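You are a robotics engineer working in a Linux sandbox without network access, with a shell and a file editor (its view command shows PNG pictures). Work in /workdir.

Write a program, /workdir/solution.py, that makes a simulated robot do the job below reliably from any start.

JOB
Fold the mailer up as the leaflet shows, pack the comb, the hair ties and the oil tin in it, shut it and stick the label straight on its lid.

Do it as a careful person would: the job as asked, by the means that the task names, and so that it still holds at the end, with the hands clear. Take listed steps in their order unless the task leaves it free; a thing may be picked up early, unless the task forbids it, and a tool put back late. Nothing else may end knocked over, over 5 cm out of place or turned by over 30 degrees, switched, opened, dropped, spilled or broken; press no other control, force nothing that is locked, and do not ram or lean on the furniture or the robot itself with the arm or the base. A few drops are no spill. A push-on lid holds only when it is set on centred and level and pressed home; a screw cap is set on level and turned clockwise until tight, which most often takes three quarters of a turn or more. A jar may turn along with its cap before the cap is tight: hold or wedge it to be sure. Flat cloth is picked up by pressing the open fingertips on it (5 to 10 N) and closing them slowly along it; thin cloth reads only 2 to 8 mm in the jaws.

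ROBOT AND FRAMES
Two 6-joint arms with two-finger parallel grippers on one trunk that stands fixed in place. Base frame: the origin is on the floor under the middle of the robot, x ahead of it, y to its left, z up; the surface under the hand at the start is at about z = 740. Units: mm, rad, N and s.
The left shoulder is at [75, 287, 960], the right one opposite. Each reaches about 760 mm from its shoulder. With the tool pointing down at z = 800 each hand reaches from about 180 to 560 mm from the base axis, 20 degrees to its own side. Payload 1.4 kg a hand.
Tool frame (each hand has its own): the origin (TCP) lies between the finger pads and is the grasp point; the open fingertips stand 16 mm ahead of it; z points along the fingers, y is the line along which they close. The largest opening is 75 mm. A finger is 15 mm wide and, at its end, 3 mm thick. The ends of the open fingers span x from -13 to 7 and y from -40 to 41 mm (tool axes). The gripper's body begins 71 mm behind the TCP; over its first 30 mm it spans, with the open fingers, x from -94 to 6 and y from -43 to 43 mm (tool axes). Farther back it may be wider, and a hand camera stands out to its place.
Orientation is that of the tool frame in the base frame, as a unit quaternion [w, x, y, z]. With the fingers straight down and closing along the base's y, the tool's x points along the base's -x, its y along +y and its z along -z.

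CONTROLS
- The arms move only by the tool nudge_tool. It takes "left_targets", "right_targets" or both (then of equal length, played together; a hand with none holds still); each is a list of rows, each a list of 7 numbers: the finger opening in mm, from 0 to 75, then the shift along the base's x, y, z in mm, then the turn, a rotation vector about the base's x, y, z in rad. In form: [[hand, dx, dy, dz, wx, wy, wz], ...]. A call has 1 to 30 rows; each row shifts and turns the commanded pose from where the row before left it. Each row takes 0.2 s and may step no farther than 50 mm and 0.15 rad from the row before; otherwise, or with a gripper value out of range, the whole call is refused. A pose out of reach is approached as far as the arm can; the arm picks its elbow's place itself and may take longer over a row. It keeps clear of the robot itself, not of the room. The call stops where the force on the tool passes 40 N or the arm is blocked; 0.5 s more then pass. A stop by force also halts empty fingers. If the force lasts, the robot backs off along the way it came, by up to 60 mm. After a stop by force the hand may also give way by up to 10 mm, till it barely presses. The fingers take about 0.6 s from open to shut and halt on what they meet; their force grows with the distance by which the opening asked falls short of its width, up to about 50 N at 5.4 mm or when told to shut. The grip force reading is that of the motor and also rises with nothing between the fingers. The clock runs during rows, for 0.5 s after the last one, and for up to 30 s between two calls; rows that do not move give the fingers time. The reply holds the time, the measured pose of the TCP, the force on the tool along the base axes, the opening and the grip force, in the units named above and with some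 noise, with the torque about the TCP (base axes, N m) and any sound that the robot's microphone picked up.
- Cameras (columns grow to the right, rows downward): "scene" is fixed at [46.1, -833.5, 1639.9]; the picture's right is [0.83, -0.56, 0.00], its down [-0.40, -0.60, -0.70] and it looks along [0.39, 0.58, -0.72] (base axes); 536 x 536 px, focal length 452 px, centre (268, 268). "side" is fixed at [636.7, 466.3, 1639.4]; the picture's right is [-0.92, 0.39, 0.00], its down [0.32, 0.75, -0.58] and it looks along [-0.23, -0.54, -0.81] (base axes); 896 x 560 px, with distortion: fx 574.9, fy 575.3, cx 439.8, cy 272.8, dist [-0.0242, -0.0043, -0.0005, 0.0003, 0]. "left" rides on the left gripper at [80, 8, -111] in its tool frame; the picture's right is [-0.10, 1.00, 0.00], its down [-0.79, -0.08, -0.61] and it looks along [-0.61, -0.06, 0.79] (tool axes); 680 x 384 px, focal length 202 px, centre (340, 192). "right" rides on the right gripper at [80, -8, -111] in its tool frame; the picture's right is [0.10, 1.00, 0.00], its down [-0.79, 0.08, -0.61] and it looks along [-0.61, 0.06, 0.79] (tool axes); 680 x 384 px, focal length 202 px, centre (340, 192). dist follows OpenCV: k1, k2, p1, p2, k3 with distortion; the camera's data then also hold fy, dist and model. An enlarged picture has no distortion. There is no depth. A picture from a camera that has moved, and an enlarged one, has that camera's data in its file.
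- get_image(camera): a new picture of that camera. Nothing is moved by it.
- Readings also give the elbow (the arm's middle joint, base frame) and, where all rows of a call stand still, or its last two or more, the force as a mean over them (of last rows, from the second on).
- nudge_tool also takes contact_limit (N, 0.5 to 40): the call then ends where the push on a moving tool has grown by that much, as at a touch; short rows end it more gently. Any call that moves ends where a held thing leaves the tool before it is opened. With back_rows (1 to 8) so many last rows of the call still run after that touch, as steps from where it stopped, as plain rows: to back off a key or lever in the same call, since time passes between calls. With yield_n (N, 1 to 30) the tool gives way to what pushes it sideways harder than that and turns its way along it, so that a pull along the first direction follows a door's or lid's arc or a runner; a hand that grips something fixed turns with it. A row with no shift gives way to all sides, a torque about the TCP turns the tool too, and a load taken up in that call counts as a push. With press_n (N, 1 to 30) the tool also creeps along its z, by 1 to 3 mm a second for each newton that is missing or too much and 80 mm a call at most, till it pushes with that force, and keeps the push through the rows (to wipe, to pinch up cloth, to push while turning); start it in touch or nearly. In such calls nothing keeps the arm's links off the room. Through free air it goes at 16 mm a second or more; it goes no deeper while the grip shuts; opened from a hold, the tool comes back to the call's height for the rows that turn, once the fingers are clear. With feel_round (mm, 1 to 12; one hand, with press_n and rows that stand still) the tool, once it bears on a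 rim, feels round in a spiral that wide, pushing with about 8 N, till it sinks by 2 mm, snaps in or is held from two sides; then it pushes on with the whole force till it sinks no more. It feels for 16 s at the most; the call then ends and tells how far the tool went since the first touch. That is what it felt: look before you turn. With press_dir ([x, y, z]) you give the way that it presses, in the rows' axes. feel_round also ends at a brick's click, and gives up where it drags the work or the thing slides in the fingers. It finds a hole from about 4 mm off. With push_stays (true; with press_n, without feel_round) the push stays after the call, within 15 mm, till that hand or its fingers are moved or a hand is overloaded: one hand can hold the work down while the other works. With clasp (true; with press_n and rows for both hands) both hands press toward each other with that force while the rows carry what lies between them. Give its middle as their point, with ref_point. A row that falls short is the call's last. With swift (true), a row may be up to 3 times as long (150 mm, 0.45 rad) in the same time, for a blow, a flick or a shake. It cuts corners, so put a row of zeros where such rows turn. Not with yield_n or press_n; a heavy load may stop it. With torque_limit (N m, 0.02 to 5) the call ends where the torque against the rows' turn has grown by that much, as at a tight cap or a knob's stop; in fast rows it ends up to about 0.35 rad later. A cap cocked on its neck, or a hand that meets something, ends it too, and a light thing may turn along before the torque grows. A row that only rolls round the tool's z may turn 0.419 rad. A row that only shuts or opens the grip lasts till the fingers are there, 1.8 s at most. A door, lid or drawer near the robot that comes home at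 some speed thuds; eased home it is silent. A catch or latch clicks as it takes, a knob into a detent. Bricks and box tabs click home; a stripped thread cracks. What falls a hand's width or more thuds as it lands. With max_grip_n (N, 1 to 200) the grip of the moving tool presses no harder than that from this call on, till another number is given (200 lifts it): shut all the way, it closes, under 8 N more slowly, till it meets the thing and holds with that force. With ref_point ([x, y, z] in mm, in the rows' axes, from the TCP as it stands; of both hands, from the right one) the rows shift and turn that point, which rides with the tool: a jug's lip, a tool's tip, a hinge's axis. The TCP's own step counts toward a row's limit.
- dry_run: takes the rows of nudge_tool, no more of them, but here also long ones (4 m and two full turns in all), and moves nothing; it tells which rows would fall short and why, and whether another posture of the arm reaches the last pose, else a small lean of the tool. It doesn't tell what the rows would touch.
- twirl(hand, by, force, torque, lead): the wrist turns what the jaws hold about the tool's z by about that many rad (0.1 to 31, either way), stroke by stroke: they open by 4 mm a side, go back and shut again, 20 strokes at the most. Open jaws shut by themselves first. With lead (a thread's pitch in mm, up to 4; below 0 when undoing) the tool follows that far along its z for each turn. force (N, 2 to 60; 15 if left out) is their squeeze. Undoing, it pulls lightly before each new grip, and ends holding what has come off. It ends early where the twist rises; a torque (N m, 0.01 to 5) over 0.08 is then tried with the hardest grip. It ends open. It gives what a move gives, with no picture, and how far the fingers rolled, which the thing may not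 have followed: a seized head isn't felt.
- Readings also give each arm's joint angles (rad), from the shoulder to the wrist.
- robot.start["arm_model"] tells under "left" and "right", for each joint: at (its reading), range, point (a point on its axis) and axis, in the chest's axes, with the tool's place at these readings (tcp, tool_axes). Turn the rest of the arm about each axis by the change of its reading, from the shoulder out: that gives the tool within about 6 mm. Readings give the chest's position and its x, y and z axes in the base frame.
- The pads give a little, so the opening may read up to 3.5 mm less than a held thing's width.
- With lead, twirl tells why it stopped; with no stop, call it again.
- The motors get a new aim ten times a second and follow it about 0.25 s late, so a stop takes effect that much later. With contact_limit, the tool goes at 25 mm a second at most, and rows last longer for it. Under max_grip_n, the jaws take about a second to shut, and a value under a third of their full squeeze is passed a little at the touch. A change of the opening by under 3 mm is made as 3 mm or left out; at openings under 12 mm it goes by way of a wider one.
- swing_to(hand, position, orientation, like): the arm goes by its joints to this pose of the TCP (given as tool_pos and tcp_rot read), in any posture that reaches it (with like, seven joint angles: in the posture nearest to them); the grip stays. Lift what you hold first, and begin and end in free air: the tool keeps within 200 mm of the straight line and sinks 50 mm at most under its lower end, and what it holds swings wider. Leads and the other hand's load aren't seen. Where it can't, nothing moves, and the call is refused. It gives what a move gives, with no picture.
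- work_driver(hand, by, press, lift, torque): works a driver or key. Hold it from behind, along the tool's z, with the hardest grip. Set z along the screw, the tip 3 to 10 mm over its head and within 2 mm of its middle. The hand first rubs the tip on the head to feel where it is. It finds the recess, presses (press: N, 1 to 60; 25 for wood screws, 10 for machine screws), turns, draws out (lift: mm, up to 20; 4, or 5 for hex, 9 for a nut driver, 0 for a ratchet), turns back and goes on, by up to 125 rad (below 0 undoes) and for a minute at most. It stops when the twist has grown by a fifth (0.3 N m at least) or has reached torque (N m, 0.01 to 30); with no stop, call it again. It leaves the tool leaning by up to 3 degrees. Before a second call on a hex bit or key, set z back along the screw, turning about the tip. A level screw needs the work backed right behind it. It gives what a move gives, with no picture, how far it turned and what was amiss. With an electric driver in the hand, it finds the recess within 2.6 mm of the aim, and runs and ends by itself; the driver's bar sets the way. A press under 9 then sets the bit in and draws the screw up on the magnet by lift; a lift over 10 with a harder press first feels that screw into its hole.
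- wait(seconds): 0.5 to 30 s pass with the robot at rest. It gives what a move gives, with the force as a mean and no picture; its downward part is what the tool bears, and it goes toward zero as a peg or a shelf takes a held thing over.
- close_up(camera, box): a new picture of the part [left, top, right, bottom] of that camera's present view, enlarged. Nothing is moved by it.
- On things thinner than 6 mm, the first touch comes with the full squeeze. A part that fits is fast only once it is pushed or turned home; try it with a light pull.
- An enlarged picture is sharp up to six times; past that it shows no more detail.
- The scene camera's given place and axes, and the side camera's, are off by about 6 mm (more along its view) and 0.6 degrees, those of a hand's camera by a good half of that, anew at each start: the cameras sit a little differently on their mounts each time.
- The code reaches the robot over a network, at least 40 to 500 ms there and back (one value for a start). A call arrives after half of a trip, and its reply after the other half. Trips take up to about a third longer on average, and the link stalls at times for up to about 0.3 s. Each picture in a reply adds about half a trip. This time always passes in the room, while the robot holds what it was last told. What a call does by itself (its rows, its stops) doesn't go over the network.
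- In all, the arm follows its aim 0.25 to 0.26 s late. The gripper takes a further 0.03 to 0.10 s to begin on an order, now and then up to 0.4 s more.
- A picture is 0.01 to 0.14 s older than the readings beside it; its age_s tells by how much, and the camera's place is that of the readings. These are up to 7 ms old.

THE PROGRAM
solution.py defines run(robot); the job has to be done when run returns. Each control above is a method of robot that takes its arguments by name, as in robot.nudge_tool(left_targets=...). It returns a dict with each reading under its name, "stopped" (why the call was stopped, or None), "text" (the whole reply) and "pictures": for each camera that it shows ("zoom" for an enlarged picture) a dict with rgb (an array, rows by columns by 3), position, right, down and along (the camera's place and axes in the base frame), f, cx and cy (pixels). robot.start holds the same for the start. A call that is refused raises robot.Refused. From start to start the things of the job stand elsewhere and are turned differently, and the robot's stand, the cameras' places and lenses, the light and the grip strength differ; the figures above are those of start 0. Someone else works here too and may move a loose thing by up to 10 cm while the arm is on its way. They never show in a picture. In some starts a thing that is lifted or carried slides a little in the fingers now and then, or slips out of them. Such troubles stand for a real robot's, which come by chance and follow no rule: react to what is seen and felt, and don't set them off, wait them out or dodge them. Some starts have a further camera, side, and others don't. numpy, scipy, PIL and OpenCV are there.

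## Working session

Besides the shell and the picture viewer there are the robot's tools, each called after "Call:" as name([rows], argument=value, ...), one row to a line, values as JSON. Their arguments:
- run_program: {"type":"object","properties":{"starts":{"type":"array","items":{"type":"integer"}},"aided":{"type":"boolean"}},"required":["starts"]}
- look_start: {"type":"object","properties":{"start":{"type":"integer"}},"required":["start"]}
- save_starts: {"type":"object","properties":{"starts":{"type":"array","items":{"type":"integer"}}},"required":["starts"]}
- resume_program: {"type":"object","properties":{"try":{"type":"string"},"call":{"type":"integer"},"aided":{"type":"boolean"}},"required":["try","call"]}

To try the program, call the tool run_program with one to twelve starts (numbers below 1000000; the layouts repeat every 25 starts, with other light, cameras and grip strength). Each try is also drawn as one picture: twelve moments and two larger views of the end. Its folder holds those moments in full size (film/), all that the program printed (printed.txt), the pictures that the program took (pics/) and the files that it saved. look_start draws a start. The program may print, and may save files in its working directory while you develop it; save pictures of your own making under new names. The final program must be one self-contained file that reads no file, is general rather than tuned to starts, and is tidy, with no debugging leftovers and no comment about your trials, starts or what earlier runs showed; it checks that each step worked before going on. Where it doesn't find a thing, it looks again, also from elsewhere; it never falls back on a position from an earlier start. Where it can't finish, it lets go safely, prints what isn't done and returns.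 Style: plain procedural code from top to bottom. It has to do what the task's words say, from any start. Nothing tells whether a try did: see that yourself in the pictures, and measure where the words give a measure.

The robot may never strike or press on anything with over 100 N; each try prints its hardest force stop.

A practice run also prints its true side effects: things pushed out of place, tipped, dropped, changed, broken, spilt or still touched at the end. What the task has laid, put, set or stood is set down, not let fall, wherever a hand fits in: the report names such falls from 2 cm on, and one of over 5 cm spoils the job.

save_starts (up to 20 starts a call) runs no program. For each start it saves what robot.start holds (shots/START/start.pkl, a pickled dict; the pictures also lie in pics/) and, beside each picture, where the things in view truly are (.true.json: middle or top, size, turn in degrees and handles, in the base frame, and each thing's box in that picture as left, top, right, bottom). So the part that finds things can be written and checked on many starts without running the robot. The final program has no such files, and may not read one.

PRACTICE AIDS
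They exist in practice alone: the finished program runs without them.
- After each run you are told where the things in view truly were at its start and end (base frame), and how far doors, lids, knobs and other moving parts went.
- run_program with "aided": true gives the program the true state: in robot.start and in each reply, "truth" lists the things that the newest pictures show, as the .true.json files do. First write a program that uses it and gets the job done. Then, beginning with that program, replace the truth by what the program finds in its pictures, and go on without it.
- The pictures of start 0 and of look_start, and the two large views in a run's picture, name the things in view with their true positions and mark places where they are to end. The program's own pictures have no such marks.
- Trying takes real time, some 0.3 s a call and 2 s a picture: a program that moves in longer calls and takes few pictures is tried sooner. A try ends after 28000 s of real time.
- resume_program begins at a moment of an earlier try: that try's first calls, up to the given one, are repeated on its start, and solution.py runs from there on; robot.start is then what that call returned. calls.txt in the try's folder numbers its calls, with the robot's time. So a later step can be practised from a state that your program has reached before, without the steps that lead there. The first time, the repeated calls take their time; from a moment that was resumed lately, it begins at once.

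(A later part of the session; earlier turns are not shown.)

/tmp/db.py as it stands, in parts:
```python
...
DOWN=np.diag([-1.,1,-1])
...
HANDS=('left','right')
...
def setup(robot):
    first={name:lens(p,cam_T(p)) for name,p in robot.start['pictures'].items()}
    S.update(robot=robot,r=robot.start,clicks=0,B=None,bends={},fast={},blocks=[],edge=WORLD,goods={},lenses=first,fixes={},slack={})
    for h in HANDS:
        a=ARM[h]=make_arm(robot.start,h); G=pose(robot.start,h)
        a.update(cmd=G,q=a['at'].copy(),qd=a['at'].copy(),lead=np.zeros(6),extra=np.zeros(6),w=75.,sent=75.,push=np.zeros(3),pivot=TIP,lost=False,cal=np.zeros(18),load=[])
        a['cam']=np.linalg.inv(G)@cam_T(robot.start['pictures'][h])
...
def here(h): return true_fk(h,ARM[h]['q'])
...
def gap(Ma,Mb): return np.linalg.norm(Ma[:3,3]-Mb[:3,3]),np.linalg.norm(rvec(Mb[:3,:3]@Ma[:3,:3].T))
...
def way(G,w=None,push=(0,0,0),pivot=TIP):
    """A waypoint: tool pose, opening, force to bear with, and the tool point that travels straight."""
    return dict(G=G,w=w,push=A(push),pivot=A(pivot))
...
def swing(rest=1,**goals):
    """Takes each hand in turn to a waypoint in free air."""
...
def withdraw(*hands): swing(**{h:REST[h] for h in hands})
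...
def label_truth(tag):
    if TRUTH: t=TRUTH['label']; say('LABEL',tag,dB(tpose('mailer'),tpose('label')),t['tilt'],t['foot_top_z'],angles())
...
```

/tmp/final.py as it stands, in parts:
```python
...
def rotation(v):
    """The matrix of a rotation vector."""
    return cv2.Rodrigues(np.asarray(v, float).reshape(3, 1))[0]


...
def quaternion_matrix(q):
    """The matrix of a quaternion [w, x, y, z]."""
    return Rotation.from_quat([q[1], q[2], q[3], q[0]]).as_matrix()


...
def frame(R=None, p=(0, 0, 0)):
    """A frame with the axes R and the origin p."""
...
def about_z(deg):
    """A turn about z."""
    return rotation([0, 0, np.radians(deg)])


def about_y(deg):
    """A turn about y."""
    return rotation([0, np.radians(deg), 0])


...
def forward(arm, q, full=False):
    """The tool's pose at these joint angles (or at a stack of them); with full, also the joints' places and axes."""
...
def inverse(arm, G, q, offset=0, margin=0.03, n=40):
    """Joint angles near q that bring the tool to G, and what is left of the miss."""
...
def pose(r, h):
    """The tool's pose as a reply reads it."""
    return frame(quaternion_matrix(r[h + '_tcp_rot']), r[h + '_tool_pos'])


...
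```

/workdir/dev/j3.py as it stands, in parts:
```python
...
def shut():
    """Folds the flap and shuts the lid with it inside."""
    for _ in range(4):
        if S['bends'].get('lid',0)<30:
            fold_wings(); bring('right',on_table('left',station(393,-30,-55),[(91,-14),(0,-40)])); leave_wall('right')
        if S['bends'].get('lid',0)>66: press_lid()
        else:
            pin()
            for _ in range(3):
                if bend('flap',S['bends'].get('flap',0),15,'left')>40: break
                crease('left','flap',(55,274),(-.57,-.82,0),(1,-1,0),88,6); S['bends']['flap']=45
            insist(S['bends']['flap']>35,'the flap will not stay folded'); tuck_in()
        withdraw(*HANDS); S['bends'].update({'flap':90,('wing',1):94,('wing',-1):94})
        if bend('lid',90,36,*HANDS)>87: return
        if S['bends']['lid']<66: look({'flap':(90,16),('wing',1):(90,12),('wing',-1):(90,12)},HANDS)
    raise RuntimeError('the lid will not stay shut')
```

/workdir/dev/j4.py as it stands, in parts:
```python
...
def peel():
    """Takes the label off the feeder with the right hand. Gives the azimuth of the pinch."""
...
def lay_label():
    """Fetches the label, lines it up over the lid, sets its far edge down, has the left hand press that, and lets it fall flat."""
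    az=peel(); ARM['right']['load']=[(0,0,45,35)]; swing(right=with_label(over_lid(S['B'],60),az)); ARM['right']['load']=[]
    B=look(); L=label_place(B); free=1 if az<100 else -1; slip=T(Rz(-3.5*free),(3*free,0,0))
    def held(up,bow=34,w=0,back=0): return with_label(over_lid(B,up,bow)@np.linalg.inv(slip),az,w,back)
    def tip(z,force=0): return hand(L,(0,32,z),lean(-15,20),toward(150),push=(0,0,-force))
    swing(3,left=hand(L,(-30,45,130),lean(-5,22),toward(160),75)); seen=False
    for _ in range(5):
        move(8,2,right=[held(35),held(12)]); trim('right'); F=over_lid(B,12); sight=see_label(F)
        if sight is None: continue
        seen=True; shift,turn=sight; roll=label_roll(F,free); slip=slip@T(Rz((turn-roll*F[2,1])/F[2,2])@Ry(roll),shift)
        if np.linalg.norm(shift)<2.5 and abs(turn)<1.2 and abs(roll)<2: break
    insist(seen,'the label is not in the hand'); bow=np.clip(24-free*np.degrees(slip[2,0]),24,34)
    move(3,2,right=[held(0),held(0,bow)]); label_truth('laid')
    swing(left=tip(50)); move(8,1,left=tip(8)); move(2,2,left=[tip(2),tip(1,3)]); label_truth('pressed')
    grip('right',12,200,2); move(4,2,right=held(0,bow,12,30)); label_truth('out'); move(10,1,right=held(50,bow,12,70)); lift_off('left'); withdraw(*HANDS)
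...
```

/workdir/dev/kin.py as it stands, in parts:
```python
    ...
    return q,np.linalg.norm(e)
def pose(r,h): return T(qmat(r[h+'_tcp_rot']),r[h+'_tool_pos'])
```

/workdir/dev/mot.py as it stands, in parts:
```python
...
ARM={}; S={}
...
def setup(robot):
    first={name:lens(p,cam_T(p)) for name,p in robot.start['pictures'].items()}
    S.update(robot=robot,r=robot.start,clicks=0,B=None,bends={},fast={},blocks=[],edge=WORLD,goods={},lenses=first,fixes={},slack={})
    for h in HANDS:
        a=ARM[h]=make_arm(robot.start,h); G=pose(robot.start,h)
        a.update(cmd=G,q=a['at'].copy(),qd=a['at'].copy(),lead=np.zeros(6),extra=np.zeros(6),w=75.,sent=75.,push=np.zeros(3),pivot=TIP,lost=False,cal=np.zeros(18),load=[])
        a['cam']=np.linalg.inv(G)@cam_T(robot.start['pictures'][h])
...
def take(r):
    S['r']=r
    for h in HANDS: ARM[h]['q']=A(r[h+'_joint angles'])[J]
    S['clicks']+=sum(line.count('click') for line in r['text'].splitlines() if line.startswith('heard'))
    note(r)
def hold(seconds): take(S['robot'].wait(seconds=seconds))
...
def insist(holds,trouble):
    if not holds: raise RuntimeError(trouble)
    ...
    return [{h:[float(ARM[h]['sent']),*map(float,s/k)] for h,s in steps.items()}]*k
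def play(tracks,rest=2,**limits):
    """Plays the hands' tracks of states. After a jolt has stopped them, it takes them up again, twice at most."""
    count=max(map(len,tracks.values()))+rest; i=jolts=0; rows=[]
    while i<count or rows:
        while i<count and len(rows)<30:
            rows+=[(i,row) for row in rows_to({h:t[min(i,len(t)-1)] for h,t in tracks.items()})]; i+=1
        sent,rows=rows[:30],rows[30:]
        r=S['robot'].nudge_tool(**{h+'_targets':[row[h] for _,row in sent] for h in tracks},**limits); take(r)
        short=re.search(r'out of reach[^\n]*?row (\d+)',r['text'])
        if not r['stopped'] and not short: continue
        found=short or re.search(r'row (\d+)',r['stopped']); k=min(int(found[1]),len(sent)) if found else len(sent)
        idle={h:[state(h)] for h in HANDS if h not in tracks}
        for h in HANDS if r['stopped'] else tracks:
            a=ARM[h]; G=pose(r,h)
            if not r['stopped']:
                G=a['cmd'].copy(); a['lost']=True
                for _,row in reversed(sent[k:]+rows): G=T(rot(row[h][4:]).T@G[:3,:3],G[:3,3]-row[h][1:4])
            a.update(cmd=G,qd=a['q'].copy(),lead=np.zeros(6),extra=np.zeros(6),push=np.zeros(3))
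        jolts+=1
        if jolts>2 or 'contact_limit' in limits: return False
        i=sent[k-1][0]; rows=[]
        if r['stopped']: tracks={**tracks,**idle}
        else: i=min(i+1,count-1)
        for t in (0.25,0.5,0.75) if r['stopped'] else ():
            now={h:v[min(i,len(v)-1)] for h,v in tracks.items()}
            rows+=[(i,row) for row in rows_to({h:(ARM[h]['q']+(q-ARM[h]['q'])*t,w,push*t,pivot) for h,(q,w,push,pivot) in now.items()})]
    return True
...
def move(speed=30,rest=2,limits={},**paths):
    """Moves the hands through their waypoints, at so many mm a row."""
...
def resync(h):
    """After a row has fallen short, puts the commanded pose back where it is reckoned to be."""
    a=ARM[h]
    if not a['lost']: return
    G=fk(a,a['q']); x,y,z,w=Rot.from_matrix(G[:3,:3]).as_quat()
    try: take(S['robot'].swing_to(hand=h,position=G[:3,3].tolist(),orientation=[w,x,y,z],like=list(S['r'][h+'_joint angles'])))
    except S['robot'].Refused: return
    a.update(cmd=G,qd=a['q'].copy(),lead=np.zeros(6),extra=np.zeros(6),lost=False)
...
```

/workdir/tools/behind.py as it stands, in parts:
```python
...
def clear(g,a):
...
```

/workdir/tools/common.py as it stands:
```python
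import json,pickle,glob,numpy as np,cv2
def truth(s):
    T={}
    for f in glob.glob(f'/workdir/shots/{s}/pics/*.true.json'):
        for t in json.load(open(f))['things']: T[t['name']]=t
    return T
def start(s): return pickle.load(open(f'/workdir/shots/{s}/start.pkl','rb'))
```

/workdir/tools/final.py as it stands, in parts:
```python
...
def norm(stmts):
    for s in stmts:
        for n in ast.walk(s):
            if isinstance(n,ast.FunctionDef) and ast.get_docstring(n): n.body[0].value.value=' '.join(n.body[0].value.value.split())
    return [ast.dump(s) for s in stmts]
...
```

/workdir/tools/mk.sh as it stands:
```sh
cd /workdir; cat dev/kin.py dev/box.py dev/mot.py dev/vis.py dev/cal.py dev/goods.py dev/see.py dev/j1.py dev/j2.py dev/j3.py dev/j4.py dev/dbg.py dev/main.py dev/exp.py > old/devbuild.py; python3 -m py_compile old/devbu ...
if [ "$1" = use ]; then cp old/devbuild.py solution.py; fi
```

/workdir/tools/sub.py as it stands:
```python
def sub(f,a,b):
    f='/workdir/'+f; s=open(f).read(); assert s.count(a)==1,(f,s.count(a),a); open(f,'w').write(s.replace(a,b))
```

```bash
cd /workdir && cp -r dev old/dev_093 && python3 - <<'E'
import sys; sys.path.insert(0,'tools')
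from sub import sub
sub('dev/mot.py','''def play(tracks,rest=2,**limits):
    """Plays the hands' tracks of states. After a jolt has stopped them, it takes them up again, twice at most."""''','''def regain(tracks,steps):
    """After a call has been broken off, finds where the hands have got to. Gives the nearest of these steps of their tracks."""
    hold(0.5)
    for h in tracks:
        a=ARM[h]; a.update(cmd=pose(S['r'],h),qd=a['q'].copy(),lead=np.zeros(6),extra=np.zeros(6),lost=True); resync(h)
    return min(steps,key=lambda i:sum(np.abs(t[min(i,len(t)-1)][0]-ARM[h]['q']).max() for h,t in tracks.items()))
def play(tracks,rest=2,**limits):
    """Plays the hands' tracks of states. After a jolt or a fault has stopped them, it takes them up again, twice at most."""''')
sub('dev/mot.py','''        r=S['robot'].nudge_tool(**{h+'_targets':[row[h] for _,row in sent] for h in tracks},**limits); take(r)
''','''        try: r=S['robot'].nudge_tool(**{h+'_targets':[row[h] for _,row in sent] for h in tracks},**limits)
        except Exception as fault:
            jolts+=1; i,rows=regain(tracks,[i for i,_ in sent]),[]; insist(jolts<3,fault)
            continue
        take(r)
''')
sub('dev/mot.py',"lenses=first,fixes={},slack={})","lenses=first,fixes={},slack={},laid=False)")
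sub('dev/j4.py','''    az=peel(); ARM''','''    if S['laid']: return
    az=peel(); ARM''')
sub('dev/j4.py',"move(3,2,right=[held(0),held(0,bow)]); label_truth('laid')","move(3,2,right=[held(0),held(0,bow)]); S['laid']=True; label_truth('laid')")
sub('dev/j3.py','''    """Folds the flap and shuts the lid with it inside."""
    for _ in range(4):''','''    """Folds the flap and shuts the lid with it inside."""
    for _ in range(6):''')
E
python3 - <<'E'
import re
s=open('/workdir/tools/docs.py').read()
print(re.search(r'RENAME=.*',s)[0])
E
sh tools/mk.sh; python3 tools/final.py old/final_094.py
```

```text
RENAME=dict(A='vec',T='frame',S='KNOWN',J='JOINTS',pt='placed',cam_T='camera_frame',qmat='quaternion_matrix',rot='rotation',rvec='rotation_vector',jac='jacobian',fk='forward',ik='inverse',true_fk='true_forward',true_ik='true_inverse',Rz='about_z',Ry='about_y',Rx='about_x',Rot='Rotation',seen_q='joints_at_picture')
undefined set() unused {'__doc__'}
2937 lines; too long: []
```

```bash
cd /workdir && cat > tools/t40.py <<'E'
import sys,os; sys.path.insert(0,'/workdir/tools'); os.chdir('/tmp')
from common import start
import numpy as np
ns={}; exec(open('/workdir/old/final_094.py').read(),ns); globals().update({k:v for k,v in ns.items() if k!='start' and not k.startswith('__')})
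class R:
    Refused=KeyError
    def __init__(s): s.start=start(0); s.r=dict(s.start); s.cmd={h:pose(s.start,h) for h in HANDS}; s.n=0; s.fail=set(); s.q={}
    def put(s,h):
        q=s.q.get(h,ARM[h]['at']); q,e=inverse(ARM[h],s.cmd[h],q); s.q[h]=q; G=forward(ARM[h],q)
        j=np.array(s.r[h+'_joint angles']); j[JOINTS]=q; x,y,z,w=Rotation.from_matrix(G[:3,:3]).as_quat()
        s.r.update({h+'_joint angles':j.tolist(),h+'_tool_pos':G[:3,3].tolist(),h+'_tcp_rot':[w,x,y,z]})
    def reply(s): return dict(s.r,text='',stopped=None)
    def nudge_tool(s,**k):
        s.n+=1
        for h in HANDS:
            rows=k.get(h+'_targets',[])
            for row in rows[:len(rows)*2//3] if s.n in s.fail else rows:
                assert np.linalg.norm(row[1:4])<=50 and np.linalg.norm(row[4:])<=.15
                s.cmd[h]=frame(rotation(row[4:])@s.cmd[h][:3,:3],s.cmd[h][:3,3]+row[1:4]); s.put(h)
        print('call',s.n,{h:len(v) for h,v in k.items()})
        if s.n in s.fail: raise ValueError('the controller broke the call off')
        return s.reply()
    def wait(s,seconds): print('wait'); return s.reply()
    def swing_to(s,hand,position,orientation,like): print('swing_to'); s.cmd[hand]=frame(quaternion_matrix(orientation),position); s.put(hand); return s.reply()
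for fail in (set(),{2},{2,3},{2,3,4}):
    r=R(); r.fail=fail; KNOWN.clear(); setup(r); withdraw('right'); g=way(frame(about_z(70)@about_y(-40)@DOWN,(450,-100,900)))
    try: swing(right=g); print(fail,gap(here('right'),g['G']),gap(r.cmd['right'],ARM['right']['cmd']))
    except Exception as e: print(fail,'raised',repr(e),gap(r.cmd['right'],ARM['right']['cmd']))
E
python3 tools/t40.py; grep -n -i "dbg\|debug\|trial\|layout\|truth\|pickle\|open(\|opt\.json\|say(" old/final_094.py | head; sed -n '/^def regain/,/^def way/p' old/final_094.py
```

```text
call 1 {'right_targets': 10}
call 2 {'right_targets': 10}
swing_to
call 3 {'right_targets': 3}
set() (np.float64(7.669375578815694), np.float64(0.02096773067810813)) (np.float64(0.0), np.float64(3.1823451814781763e-16))
call 1 {'right_targets': 10}
call 2 {'right_targets': 10}
wait
swing_to
call 3 {'right_targets': 6}
swing_to
call 4 {'right_targets': 3}
{2} (np.float64(7.669375578814036), np.float64(0.020967730678108972)) (np.float64(0.0), np.float64(3.9615564567120226e-16))
call 1 {'right_targets': 10}
call 2 {'right_targets': 10}
wait
swing_to
call 3 {'right_targets': 6}
wait
swing_to
call 4 {'right_targets': 4}
swing_to
call 5 {'right_targets': 3}
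{2, 3} (np.float64(7.669354428396777), np.float64(0.020967741781356786)) (np.float64(0.0), np.float64(1.9926492313253176e-16))
call 1 {'right_targets': 10}
call 2 {'right_targets': 10}
wait
swing_to
call 3 {'right_targets': 6}
wait
swing_to
call 4 {'right_targets': 4}
wait
swing_to
{2, 3, 4} raised RuntimeError(ValueError('the controller broke the call off')) (np.float64(0.0), np.float64(2.602151476763643e-16))
def regain(tracks, steps):
    """After a call has been broken off, finds where the hands have got to. Gives the nearest of these steps
    of their tracks.
    """
    hold(0.5)
    for h in tracks:
        a = ARM[h]
        a.update(cmd=pose(KNOWN['r'], h), qd=a['q'].copy(), lead=np.zeros(6), extra=np.zeros(6), lost=True)
        resync(h)
    return min(
        steps, key=lambda i: sum(np.abs(t[min(i, len(t) - 1)][0] - ARM[h]['q']).max() for h, t in tracks.items())
    )


def play(tracks, rest=2, **limits):
    """Plays the hands' tracks of states. After a jolt or a fault has stopped them, it takes them up again,
    twice at most.
    """
    count = max(map(len, tracks.values())) + rest
    i = jolts = 0
    rows = []
    while i < count or rows:
        while i < count and len(rows) < 30:
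            rows += [(i, row) for row in rows_to({h: t[min(i, len(t) - 1)] for h, t in tracks.items()})]
            i += 1
        sent, rows = rows[:30], rows[30:]
        try:
            r = KNOWN['robot'].nudge_tool(**{h + '_targets': [row[h] for _, row in sent] for h in tracks}, **limits)
        except Exception as fault:
            jolts += 1
            i, rows = regain(tracks, [i for i, _ in sent]), []
            insist(jolts < 3, fault)
            continue
        take(r)
        short = re.search('out of reach[^\\n]*?row (\\d+)', r['text'])
        if not r['stopped'] and not short:
            continue
        found = short or re.search('row (\\d+)', r['stopped'])
        k = min(int(found[1]), len(sent)) if found else len(sent)
        idle = {h: [state(h)] for h in HANDS if h not in tracks}
        for h in HANDS if r['stopped'] else tracks:
            a = ARM[h]
            G = pose(r, h)
            if not r['stopped']:
                G = a['cmd'].copy()
                a['lost'] = True
                for _, row in reversed(sent[k:] + rows):
                    G = frame(rotation(row[h][4:]).T @ G[:3, :3], G[:3, 3] - row[h][1:4])
            a.update(cmd=G, qd=a['q'].copy(), lead=np.zeros(6), extra=np.zeros(6), push=np.zeros(3))
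        jolts += 1
        if jolts > 2 or 'contact_limit' in limits:
            return False
        i = sent[k - 1][0]
        rows = []
        if r['stopped']:
            tracks = {**tracks, **idle}
        else:
            i = min(i + 1, count - 1)
        for t in (0.25, 0.5, 0.75) if r['stopped'] else ():
            now = {h: v[min(i, len(v) - 1)] for h, v in tracks.items()}
            rows += [
                (i, row)
                for row in rows_to({
                    h: (ARM[h]['q'] + (q - ARM[h]['q']) * t, w, push * t, pivot)
                    for h, (q, w, push, pivot) in now.items()
                })
            ]
    return True


def way(G, w=None, push=(0, 0, 0), pivot=TIP):
```

```bash
cd /workdir && timeout 500 python3 tools/mock.py 'clear_table,raise_front,raise_back,fold_sides,pack,fold_wings,shut,stick_label' 0 6 11 2>&1 | cut -c1-200 | tail -40
```

```text
layout 0
  peel:pinch label       r  j(13, 'l', 4) plat 66 arm 100 link (45, 'l', 'cam', 'outer-') block (-7, 'r', 'tip', 'label')
layout 6
  pin:anchor             r  j(15, 'r', 6) plat 157 arm 335 link (19, 'r', 'motor', 'wing+') block (-17, 'r', 'motor', 'leaflet')
  tuck_in:home           l  j(43, 'r', 5) plat 66 arm 77 link (44, 'l', 'cam', 'outer-') block (-29, 'r', 'motor', 'leaflet')
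  peel:pinch label       r  j(17, 'l', 4) plat 58 arm 107 link (45, 'l', 'cam', 'outer-') block (-20, 'r', 'motor', 'leaflet')
layout 11
  peel:pinch label       r  j(17, 'l', 4) plat 103 arm 78 link (40, 'l', 'cam', 'flap') block (-6, 'r', 'tip', 'label')
```

```bash
cd /workdir && cp old/final_094.py solution.py && python3 -c "import ast;ast.parse(open('solution.py').read())" && head -30 solution.py
```

```text
"""Folds the mailer, packs the comb, the hair ties and the oil tin, shuts it and sticks the label on its lid.

The arms and cameras are first measured in on the flat blank. From then on a model of the card is fitted to the
pictures before and after each fold, and a fold that has not taken is done again.

Lengths are in mm, forces in N, angles in degrees (joint angles in rad). Frames are 4 x 4 matrices.
B is the mailer's frame: on the table under the middle of its base, y toward the lid, x to its right side.
F is another frame, often B mirrored so that one routine serves both sides. G is a pose of the tool.
h is a hand ('left' or 'right'), q its joint angles and w its opening.
"""

import math
import re

import cv2
import numpy as np
from scipy.optimize import least_squares
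from scipy.spatial.distance import cdist
from scipy.spatial.transform import Rotation


# --------------------------------------------------------------------------------------------------------------------
# Geometry and the arm model
# --------------------------------------------------------------------------------------------------------------------

def vec(*v):
    """An array of floats, from numbers or from one sequence."""
    return np.array(v[0] if len(v) == 1 else v, float)
```

Call:
run_program(starts=[600,601,603,604,605,606,607,608,610,611,612,623])

```text
start 600: the program ran to its end; ended at 1502 s after 882 calls; force stops 1, the hardest at 40 N; side effects: none; picture: runs/094_start600/film.png
truly, at the start (base frame, mm): mailer middle [277.0, -119.0, 741.0], turned -109.0 degrees; comb middle [609.0, -22.0, 748.0], turned -86.0 degrees; mailer inside top [281.0, -120.0, 743.0], turned -109.0 degrees; hair ties middle [272.0, 241.0, 748.0], turned -31.0 degrees; oil tin middle [508.0, 249.0, 749.0], turned 157.0 degrees; label middle [471.0, -350.0, 815.0], turned -115.0 degrees; mailer back wall middle [363.0, -149.0, 741.0], turned to -0.0 degrees (shut 90.0, open 0.0); mailer left inner wall middle [343.0, 72.0, 741.0], turned to 0.0 degrees (shut 90.0, open 0.0); mailer left wall top middle [332.0, 39.0, 741.0], turned to 0.0 degrees (shut 90.0, open 0.0); mailer right back ear middle [322.0, -263.0, 741.0], turned to 0.0 degrees (shut 90.0, open 0.0); mailer lid middle [448.0, -179.0, 741.0], turned to -0.0 degrees (shut 90.0, open 0.0); mailer left outer wall middle [320.0, 5.0, 741.0], turned to -0.0 degrees (shut 90.0, open 0.0); mailer left front ear middle [231.0, 25.0, 741.0], turned to -0.0 degrees (shut 90.0,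 open 0.0); mailer right lid wing middle [412.0, -284.0, 741.0], turned to 0.0 degrees (shut 90.0, open 0.0); mailer right outer wall middle [234.0, -243.0, 741.0], turned to -0.0 degrees (shut 90.0, open 0.0); mailer left back ear middle [402.0, -34.0, 741.0], turned to 0.0 degrees (shut 90.0, open 0.0)
truly, at the end (base frame, mm): mailer middle [388.0, -38.0, 741.0], turned -57.0 degrees; comb middle [418.0, -18.0, 751.0], turned -57.0 degrees; mailer inside top [391.0, -35.0, 743.0], turned -57.0 degrees; hair ties middle [390.0, -70.0, 751.0], turned -57.0 degrees; oil tin middle [351.0, -10.0, 752.0], turned 95.0 degrees; label middle [397.0, -56.0, 806.0], turned -59.0 degrees; mailer right front ear middle [412.0, -135.0, 773.0], turned to 89.5 degrees (shut 90.0, open 0.0); mailer right wall top middle [440.0, -118.0, 806.0], turned to 93.3 degrees (shut 90.0, open 0.0); mailer front wall middle [338.0, -70.0, 774.0], turned to 89.3 degrees (shut 90.0, open 0.0); mailer tuck flap middle [341.0, -68.0, 773.0], turned to 88.4 degrees (shut 90.0, open 0.0); label feeder middle [510.0, -369.0, 777.0], turned -115.0 degrees; mailer right outer wall middle [441.0, -120.0, 774.0], turned to 89.6 degrees (shut 90.0, open 0.0); mailer right lid wing middle [435.0, -109.0, 780.0], turned to 93.6 degrees (shut 90.0, open 0.0); mailer right inner wall middle [438.0, -114.0, 774.0], turned to 86.0 degrees (shut 90.0, open 0.0); mailer left wall top middle [336.0, 42.0, 806.0], turned to 92.1 degrees (shut 90.0, open 0.0); mailer left back ear middle [363.0, 60.0, 772.0], turned to 89.5 degrees (shut 90.0, open 0.0)
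truly, parts that move: mailer back wall turns from 90 (shut) to 0 (open) degrees: -0 at the start, -0.2 to 148.5 on the way, 91 at the end; mailer left inner wall turns from 90 (shut) to 0 (open) degrees: 0 at the start, 0 to 111.6 on the way, 87.2 at the end; mailer left wall top turns from 90 (shut) to 0 (open) degrees: 0 at the start, 0 to 99.4 on the way, 92.1 at the end; mailer right back ear turns from 90 (shut) to 0 (open) degrees: 0 at the start, -29.6 to 147.8 on the way, 89.5 at the end; mailer lid turns from 90 (shut) to 0 (open) degrees: -0 at the start, -4.4 to 91.3 on the way, 91.3 at the end; mailer left outer wall turns from 90 (shut) to 0 (open) degrees: -0 at the start, -0 to 90.4 on the way, 89.6 at the end; mailer left front ear turns from 90 (shut) to 0 (open) degrees: -0 at the start, -34.6 to 152.7 on the way, 89.5 at the end; mailer right lid wing turns from 90 (shut) to 0 (open) degrees: 0 at the start, 0 to 158 on the way, 93.6 at the end

start 601: the program ran to its end; ended at 1720 s after 859 calls; force stops 3, the hardest at 40 N; side effects: none; picture: runs/094_start601/film.png
truly, at the start (base frame, mm): mailer middle [413.0, -140.0, 741.0], turned -100.0 degrees; comb middle [575.0, 231.0, 748.0], turned 58.0 degrees; mailer inside top [417.0, -141.0, 743.0], turned -100.0 degrees; hair ties middle [382.0, 171.0, 748.0], turned -10.0 degrees; oil tin middle [404.0, 289.0, 749.0], turned 98.0 degrees; label middle [590.0, -444.0, 815.0], turned -73.0 degrees; mailer front wall middle [323.0, -124.0, 741.0], turned to 0.0 degrees (shut 90.0, open 0.0); mailer right front ear middle [303.0, -243.0, 741.0], turned to -0.0 degrees (shut 90.0, open 0.0); mailer right outer wall middle [389.0, -269.0, 741.0], turned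 to -0.0 degrees (shut 90.0, open 0.0); mailer right wall top middle [383.0, -304.0, 741.0], turned to 0.0 degrees (shut 90.0, open 0.0); mailer left front ear middle [346.0, -5.0, 741.0], turned to -0.0 degrees (shut 90.0, open 0.0); mailer right inner wall middle [377.0, -339.0, 741.0], turned to 0.0 degrees (shut 90.0, open 0.0); mailer back wall middle [503.0, -157.0, 741.0], turned to -0.0 degrees (shut 90.0, open 0.0); mailer right back ear middle [480.0, -276.0, 741.0], turned to 0.0 degrees (shut 90.0, open 0.0); mailer left outer wall middle [437.0, -11.0, 741.0], turned to -0.0 degrees (shut 90.0, open 0.0); mailer left wall top middle [443.0, 24.0, 741.0], turned to 0.0 degrees (shut 90.0, open 0.0)
truly, at the end (base frame, mm): mailer middle [396.0, -35.0, 741.0], turned -57.0 degrees; comb middle [422.0, -8.0, 751.0], turned -57.0 degrees; mailer inside top [400.0, -32.0, 743.0], turned -57.0 degrees; hair ties middle [399.0, -69.0, 751.0], turned -57.0 degrees; oil tin middle [356.0, -3.0, 752.0], turned 30.0 degrees; label middle [404.0, -53.0, 806.0], turned -58.0 degrees; mailer right front ear middle [420.0, -132.0, 773.0], turned to 89.5 degrees (shut 90.0, open 0.0); mailer right wall top middle [448.0, -114.0, 806.0], turned to 93.3 degrees (shut 90.0, open 0.0); mailer front wall middle [346.0, -67.0, 774.0], turned to 89.2 degrees (shut 90.0, open 0.0); mailer tuck flap middle [349.0, -65.0, 773.0], turned to 88.5 degrees (shut 90.0, open 0.0); mailer right outer wall middle [450.0, -117.0, 774.0], turned to 89.6 degrees (shut 90.0, open 0.0); mailer right lid wing middle [443.0, -106.0, 780.0], turned to 94.6 degrees (shut 90.0, open 0.0); mailer right inner wall middle [446.0, -111.0, 774.0], turned to 86.0 degrees (shut 90.0, open 0.0); mailer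 left wall top middle [344.0, 45.0, 806.0], turned to 92.1 degrees (shut 90.0, open 0.0); mailer left back ear middle [371.0, 63.0, 772.0], turned to 89.5 degrees (shut 90.0, open 0.0); mailer lid middle [396.0, -34.0, 804.0], turned to 91.1 degrees (shut 90.0, open 0.0)
truly, parts that move: mailer front wall turns from 90 (shut) to 0 (open) degrees: 0 at the start, 0 to 148.8 on the way, 89.2 at the end; mailer right front ear turns from 90 (shut) to 0 (open) degrees: -0 at the start, -29.2 to 150.7 on the way, 89.5 at the end; mailer right outer wall turns from 90 (shut) to 0 (open) degrees: -0 at the start, -0.1 to 90.4 on the way, 89.6 at the end; mailer right wall top turns from 90 (shut) to 0 (open) degrees: 0 at the start, 0 to 99.3 on the way, 93.3 at the end; mailer left front ear turns from 90 (shut) to 0 (open) degrees: -0 at the start, -29.2 to 154.5 on the way, 89.5 at the end; mailer right inner wall turns from 90 (shut) to 0 (open) degrees: 0 at the start, -0.2 to 108.4 on the way, 86 at the end; mailer back wall turns from 90 (shut) to 0 (open) degrees: -0 at the start, -0.1 to 148 on the way, 91.2 at the end; mailer right back ear turns from 90 (shut) to 0 (open) degrees: 0 at the start, -27.8 to 149.2 on the way, 89.5 at the end

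start 603: the program ran to its end; ended at 1705 s after 829 calls; force stops 0; side effects: none; picture: runs/094_start603/film.png
truly, at the start (base frame, mm): mailer middle [345.0, -126.0, 741.0], turned -61.0 degrees; comb middle [359.0, 211.0, 748.0], turned -109.0 degrees; mailer inside top [349.0, -124.0, 743.0], turned -61.0 degrees; hair ties middle [512.0, 306.0, 748.0], turned -10.0 degrees; oil tin middle [543.0, 161.0, 749.0], turned -37.0 degrees; label middle [529.0, -373.0, 815.0], turned -83.0 degrees; mailer right outer wall middle [410.0, -240.0, 741.0], turned to -0.0 degrees (shut 90.0, open 0.0); mailer front wall middle [266.0, -171.0, 741.0], turned to 0.0 degrees (shut 90.0, open 0.0); mailer right front ear middle [326.0, -276.0, 741.0], turned to -0.0 degrees (shut 90.0, open 0.0); mailer right wall top middle [427.0, -272.0, 741.0], turned to 0.0 degrees (shut 90.0, open 0.0); mailer right back ear middle [483.0, -188.0, 741.0], turned to 0.0 degrees (shut 90.0, open 0.0); mailer back wall middle [425.0, -81.0, 741.0], turned to -0.0 degrees (shut 90.0, open 0.0); mailer right inner wall middle [445.0, -302.0, 741.0], turned to 0.0 degrees (shut 90.0, open 0.0); mailer left front ear middle [207.0, -65.0, 741.0], turned to -0.0 degrees (shut 90.0, open 0.0); mailer left outer wall middle [281.0, -12.0, 741.0], turned to -0.0 degrees (shut 90.0, open 0.0); mailer left back ear middle [364.0, 24.0, 741.0], turned to 0.0 degrees (shut 90.0, open 0.0)
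truly, at the end (base frame, mm): mailer middle [390.0, -34.0, 741.0], turned -56.0 degrees; comb middle [420.0, -12.0, 751.0], turned 123.0 degrees; mailer inside top [394.0, -32.0, 743.0], turned -56.0 degrees; hair ties middle [394.0, -67.0, 751.0], turned -57.0 degrees; oil tin middle [354.0, -7.0, 752.0], turned -90.0 degrees; label middle [398.0, -51.0, 806.0], turned -58.0 degrees; mailer right front ear middle [416.0, -131.0, 773.0], turned to 89.5 degrees (shut 90.0, open 0.0); mailer right wall top middle [443.0, -113.0, 806.0], turned to 94.0 degrees (shut 90.0, open 0.0); mailer front wall middle [341.0, -67.0, 774.0], turned to 89.3 degrees (shut 90.0, open 0.0); mailer tuck flap middle [343.0, -65.0, 773.0], turned to 88.4 degrees (shut 90.0, open 0.0); mailer right outer wall middle [445.0, -116.0, 774.0], turned to 89.6 degrees (shut 90.0, open 0.0); mailer right lid wing middle [438.0, -104.0, 780.0], turned to 95.5 degrees (shut 90.0, open 0.0); mailer right inner wall middle [441.0, -110.0, 774.0], turned to 85.4 degrees (shut 90.0, open 0.0); mailer left wall top middle [337.0, 45.0, 807.0], turned to 88.8 degrees (shut 90.0, open 0.0); mailer lid middle [391.0, -34.0, 804.0], turned to 91.2 degrees (shut 90.0, open 0.0); mailer left back ear middle [364.0, 63.0, 772.0], turned to 89.5 degrees (shut 90.0, open 0.0)
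truly, parts that move: mailer right outer wall turns from 90 (shut) to 0 (open) degrees: -0 at the start, -0.1 to 90.4 on the way, 89.6 at the end; mailer front wall turns from 90 (shut) to 0 (open) degrees: 0 at the start, 0 to 148.8 on the way, 89.3 at the end; mailer right front ear turns from 90 (shut) to 0 (open) degrees: -0 at the start, -29.6 to 154.8 on the way, 89.5 at the end; mailer right wall top turns from 90 (shut) to 0 (open) degrees: 0 at the start, 0 to 99.2 on the way, 94 at the end; mailer right back ear turns from 90 (shut) to 0 (open) degrees: 0 at the start, -26.3 to 146.9 on the way, 89.5 at the end; mailer back wall turns from 90 (shut) to 0 (open) degrees: -0 at the start, -0.1 to 147.2 on the way, 91.1 at the end; mailer right inner wall turns from 90 (shut) to 0 (open) degrees: 0 at the start, 0 to 107.5 on the way, 85.4 at the end; mailer left front ear turns from 90 (shut) to 0 (open) degrees: -0 at the start, -29.6 to 152.4 on the way, 89.5 at the end

start 604: the program ran to its end; ended at 1440 s after 871 calls; force stops 0; side effects: none; picture: runs/094_start604/film.png
truly, at the start (base frame, mm): mailer middle [357.0, -96.0, 741.0], turned -108.0 degrees; comb middle [647.0, 220.0, 748.0], turned 93.0 degrees; mailer inside top [360.0, -97.0, 743.0], turned -108.0 degrees; hair ties middle [401.0, 236.0, 748.0], turned -80.0 degrees; oil tin middle [522.0, 155.0, 749.0], turned -38.0 degrees; label middle [526.0, -399.0, 815.0], turned -72.0 degrees; mailer left inner wall middle [420.0, 96.0, 741.0], turned to 0.0 degrees (shut 90.0, open 0.0); mailer left wall top middle [409.0, 63.0, 741.0], turned to 0.0 degrees (shut 90.0, open 0.0); mailer left front ear middle [309.0, 47.0, 741.0], turned to -0.0 degrees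 (shut 90.0, open 0.0); mailer right front ear middle [233.0, -183.0, 741.0], turned to -0.0 degrees (shut 90.0, open 0.0); mailer right outer wall middle [316.0, -220.0, 741.0], turned to -0.0 degrees (shut 90.0, open 0.0); mailer left outer wall middle [397.0, 29.0, 741.0], turned to -0.0 degrees (shut 90.0, open 0.0); mailer right wall top middle [304.0, -254.0, 741.0], turned to 0.0 degrees (shut 90.0, open 0.0); mailer front wall middle [270.0, -67.0, 741.0], turned to 0.0 degrees (shut 90.0, open 0.0); mailer right inner wall middle [293.0, -288.0, 741.0], turned to 0.0 degrees (shut 90.0, open 0.0); mailer right back ear middle [404.0, -239.0, 741.0], turned to 0.0 degrees (shut 90.0, open 0.0)
truly, at the end (base frame, mm): mailer middle [392.0, -34.0, 741.0], turned -56.0 degrees; comb middle [413.0, 0.0, 751.0], turned -56.0 degrees; mailer inside top [395.0, -32.0, 743.0], turned -56.0 degrees; hair ties middle [394.0, -67.0, 751.0], turned -55.0 degrees; oil tin middle [350.0, -6.0, 752.0], turned -90.0 degrees; label middle [400.0, -51.0, 806.0], turned -57.0 degrees; mailer right front ear middle [418.0, -131.0, 773.0], turned to 89.5 degrees (shut 90.0, open 0.0); mailer right wall top middle [445.0, -113.0, 806.0], turned to 93.6 degrees (shut 90.0, open 0.0); mailer front wall middle [342.0, -68.0, 774.0], turned to 89.3 degrees (shut 90.0, open 0.0); mailer tuck flap middle [345.0, -66.0, 773.0], turned to 88.4 degrees (shut 90.0, open 0.0); mailer right lid wing middle [440.0, -104.0, 780.0], turned to 94.6 degrees (shut 90.0, open 0.0); mailer right outer wall middle [447.0, -116.0, 774.0], turned to 89.6 degrees (shut 90.0, open 0.0); mailer right inner wall middle [443.0, -110.0, 774.0], turned to 85.8 degrees (shut 90.0, open 0.0); mailer left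 wall top middle [338.0, 45.0, 806.0], turned to 92.3 degrees (shut 90.0, open 0.0); mailer left back ear middle [365.0, 63.0, 772.0], turned to 89.5 degrees (shut 90.0, open 0.0); mailer lid middle [392.0, -34.0, 804.0], turned to 91.2 degrees (shut 90.0, open 0.0)
truly, parts that move: mailer left inner wall turns from 90 (shut) to 0 (open) degrees: 0 at the start, 0 to 112.2 on the way, 87.1 at the end; mailer left wall top turns from 90 (shut) to 0 (open) degrees: 0 at the start, 0 to 99.7 on the way, 92.3 at the end; mailer left front ear turns from 90 (shut) to 0 (open) degrees: -0 at the start, -30.1 to 154.2 on the way, 89.5 at the end; mailer right front ear turns from 90 (shut) to 0 (open) degrees: -0 at the start, -30.1 to 151.4 on the way, 89.5 at the end; mailer right outer wall turns from 90 (shut) to 0 (open) degrees: -0 at the start, -0 to 90.4 on the way, 89.6 at the end; mailer left outer wall turns from 90 (shut) to 0 (open) degrees: -0 at the start, -0 to 90.4 on the way, 89.6 at the end; mailer right wall top turns from 90 (shut) to 0 (open) degrees: 0 at the start, -0.1 to 98.1 on the way, 93.6 at the end; mailer front wall turns from 90 (shut) to 0 (open) degrees: 0 at the start, 0 to 149 on the way, 89.3 at the end

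start 605: the program ran to its end; ended at 1617 s after 887 calls; force stops 0; side effects: none; picture: runs/094_start605/film.png
truly, at the start (base frame, mm): mailer middle [359.0, -80.0, 741.0], turned -79.0 degrees; comb middle [708.0, 198.0, 748.0], turned 70.0 degrees; mailer inside top [363.0, -80.0, 743.0], turned -79.0 degrees; hair ties middle [546.0, 173.0, 748.0], turned -138.0 degrees; oil tin middle [555.0, 290.0, 749.0], turned -173.0 degrees; label middle [570.0, -483.0, 815.0], turned -78.0 degrees; mailer front wall middle [269.0, -98.0, 741.0], turned to 0.0 degrees (shut 90.0, open 0.0); mailer right front ear middle [293.0, -216.0, 741.0], turned to -0.0 degrees (shut 90.0, open 0.0); mailer right outer wall middle [384.0, -209.0, 741.0], turned to -0.0 degrees (shut 90.0, open 0.0); mailer right wall top middle [390.0, -244.0, 741.0], turned to 0.0 degrees (shut 90.0, open 0.0); mailer back wall middle [449.0, -63.0, 741.0], turned to -0.0 degrees (shut 90.0, open 0.0); mailer left front ear middle [247.0, 22.0, 741.0], turned to -0.0 degrees (shut 90.0, open 0.0); mailer right back ear middle [470.0, -182.0, 741.0], turned to 0.0 degrees (shut 90.0, open 0.0); mailer right inner wall middle [397.0, -279.0, 741.0], turned to 0.0 degrees (shut 90.0, open 0.0); mailer left outer wall middle [334.0, 48.0, 741.0], turned to -0.0 degrees (shut 90.0, open 0.0); mailer left wall top middle [327.0, 84.0, 741.0], turned to 0.0 degrees (shut 90.0, open 0.0)
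truly, at the end (base frame, mm): mailer middle [377.0, -40.0, 741.0], turned -56.0 degrees; comb middle [408.0, -19.0, 751.0], turned -56.0 degrees; mailer inside top [381.0, -38.0, 743.0], turned -56.0 degrees; hair ties middle [381.0, -71.0, 751.0], turned 124.0 degrees; oil tin middle [339.0, -12.0, 752.0], turned 118.0 degrees; label middle [387.0, -56.0, 806.0], turned -57.0 degrees; mailer right front ear middle [403.0, -138.0, 773.0], turned to 89.5 degrees (shut 90.0, open 0.0); mailer right wall top middle [430.0, -119.0, 806.0], turned to 94.5 degrees (shut 90.0, open 0.0); mailer front wall middle [328.0, -73.0, 774.0], turned to 89.3 degrees (shut 90.0, open 0.0); mailer tuck flap middle [330.0, -71.0, 773.0], turned to 88.4 degrees (shut 90.0, open 0.0); mailer right outer wall middle [432.0, -122.0, 774.0], turned to 89.6 degrees (shut 90.0, open 0.0); mailer right lid wing middle [425.0, -110.0, 780.0], turned to 94.8 degrees (shut 90.0, open 0.0); mailer right inner wall middle [428.0, -116.0, 774.0], turned to 84.8 degrees (shut 90.0, open 0.0); mailer left wall top middle [325.0, 39.0, 806.0], turned to 91.9 degrees (shut 90.0, open 0.0); mailer lid middle [378.0, -40.0, 804.0], turned to 91.2 degrees (shut 90.0, open 0.0); mailer left back ear middle [351.0, 57.0, 772.0], turned to 89.5 degrees (shut 90.0, open 0.0)
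truly, parts that move: mailer front wall turns from 90 (shut) to 0 (open) degrees: 0 at the start, 0 to 149.5 on the way, 89.3 at the end; mailer right front ear turns from 90 (shut) to 0 (open) degrees: -0 at the start, -32.4 to 149.7 on the way, 89.5 at the end; mailer right outer wall turns from 90 (shut) to 0 (open) degrees: -0 at the start, -0 to 90.4 on the way, 89.6 at the end; mailer right wall top turns from 90 (shut) to 0 (open) degrees: 0 at the start, -0.2 to 99.4 on the way, 94.5 at the end; mailer back wall turns from 90 (shut) to 0 (open) degrees: -0 at the start, -0.3 to 146.4 on the way, 91.1 at the end; mailer left front ear turns from 90 (shut) to 0 (open) degrees: -0 at the start, -32.4 to 150.1 on the way, 89.5 at the end; mailer right back ear turns from 90 (shut) to 0 (open) degrees: 0 at the start, -24.4 to 149 on the way, 89.5 at the end; mailer right inner wall turns from 90 (shut) to 0 (open) degrees: 0 at the start, 0 to 109.2 on the way, 84.8 at the end

start 606: the program ran to its end; ended at 1645 s after 846 calls; force stops 1, the hardest at 40 N; side effects: none; picture: runs/094_start606/film.png
truly, at the start (base frame, mm): mailer middle [291.0, -47.0, 741.0], turned -75.0 degrees; comb middle [561.0, 274.0, 748.0], turned 129.0 degrees; mailer inside top [295.0, -46.0, 743.0], turned -75.0 degrees; hair ties middle [353.0, 330.0, 748.0], turned -87.0 degrees; oil tin middle [437.0, 227.0, 749.0], turned -38.0 degrees; label middle [375.0, -365.0, 815.0], turned -63.0 degrees; mailer front wall middle [203.0, -71.0, 741.0], turned to 0.0 degrees (shut 90.0, open 0.0); mailer right front ear middle [236.0, -188.0, 741.0], turned to -0.0 degrees (shut 90.0, open 0.0); mailer back wall middle [380.0, -23.0, 741.0],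 turned to -0.0 degrees (shut 90.0, open 0.0); mailer right outer wall middle [325.0, -174.0, 741.0], turned to -0.0 degrees (shut 90.0, open 0.0); mailer left front ear middle [173.0, 47.0, 741.0], turned to -0.0 degrees (shut 90.0, open 0.0); mailer left outer wall middle [257.0, 79.0, 741.0], turned to -0.0 degrees (shut 90.0, open 0.0); mailer right wall top middle [335.0, -208.0, 741.0], turned to 0.0 degrees (shut 90.0, open 0.0); mailer right back ear middle [410.0, -141.0, 741.0], turned to 0.0 degrees (shut 90.0, open 0.0); mailer left wall top middle [248.0, 114.0, 741.0], turned to 0.0 degrees (shut 90.0, open 0.0); mailer left back ear middle [347.0, 93.0, 741.0], turned to 0.0 degrees (shut 90.0, open 0.0)
truly, at the end (base frame, mm): mailer middle [376.0, -40.0, 741.0], turned -57.0 degrees; comb middle [400.0, -11.0, 751.0], turned 122.0 degrees; mailer inside top [379.0, -38.0, 743.0], turned -57.0 degrees; hair ties middle [375.0, -69.0, 751.0], turned 123.0 degrees; oil tin middle [339.0, -16.0, 760.0], turned -95.0 degrees; label middle [385.0, -57.0, 806.0], turned -58.0 degrees; label feeder middle [413.0, -346.0, 777.0], turned -63.0 degrees; mailer right front ear middle [399.0, -138.0, 773.0], turned to 89.5 degrees (shut 90.0, open 0.0); mailer right wall top middle [427.0, -120.0, 806.0], turned to 93.2 degrees (shut 90.0, open 0.0); mailer front wall middle [326.0, -72.0, 774.0], turned to 89.3 degrees (shut 90.0, open 0.0); mailer tuck flap middle [328.0, -70.0, 773.0], turned to 88.4 degrees (shut 90.0, open 0.0); mailer right outer wall middle [429.0, -122.0, 774.0], turned to 89.6 degrees (shut 90.0, open 0.0); mailer right lid wing middle [422.0, -111.0, 780.0], turned to 94.2 degrees (shut 90.0, open 0.0); mailer right inner wall middle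 [425.0, -116.0, 774.0], turned to 86.2 degrees (shut 90.0, open 0.0); mailer left wall top middle [324.0, 40.0, 807.0], turned to 82.1 degrees (shut 90.0, open 0.0); mailer left back ear middle [351.0, 58.0, 772.0], turned to 89.5 degrees (shut 90.0, open 0.0)
truly, parts that move: mailer front wall turns from 90 (shut) to 0 (open) degrees: 0 at the start, 0 to 149.1 on the way, 89.3 at the end; mailer right front ear turns from 90 (shut) to 0 (open) degrees: -0 at the start, -30.7 to 150 on the way, 89.5 at the end; mailer back wall turns from 90 (shut) to 0 (open) degrees: -0 at the start, -0.1 to 148.9 on the way, 91.1 at the end; mailer right outer wall turns from 90 (shut) to 0 (open) degrees: -0 at the start, -0.1 to 90.4 on the way, 89.6 at the end; mailer left front ear turns from 90 (shut) to 0 (open) degrees: -0 at the start, -30.7 to 150 on the way, 89.5 at the end; mailer left outer wall turns from 90 (shut) to 0 (open) degrees: -0 at the start, -0 to 90.4 on the way, 89.6 at the end; mailer right wall top turns from 90 (shut) to 0 (open) degrees: 0 at the start, 0 to 99.7 on the way, 93.2 at the end; mailer right back ear turns from 90 (shut) to 0 (open) degrees: 0 at the start, -31.6 to 147.4 on the way, 89.5 at the end

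start 607: the program ran to its end; ended at 1495 s after 835 calls; force stops 0; side effects: none; picture: runs/094_start607/film.png
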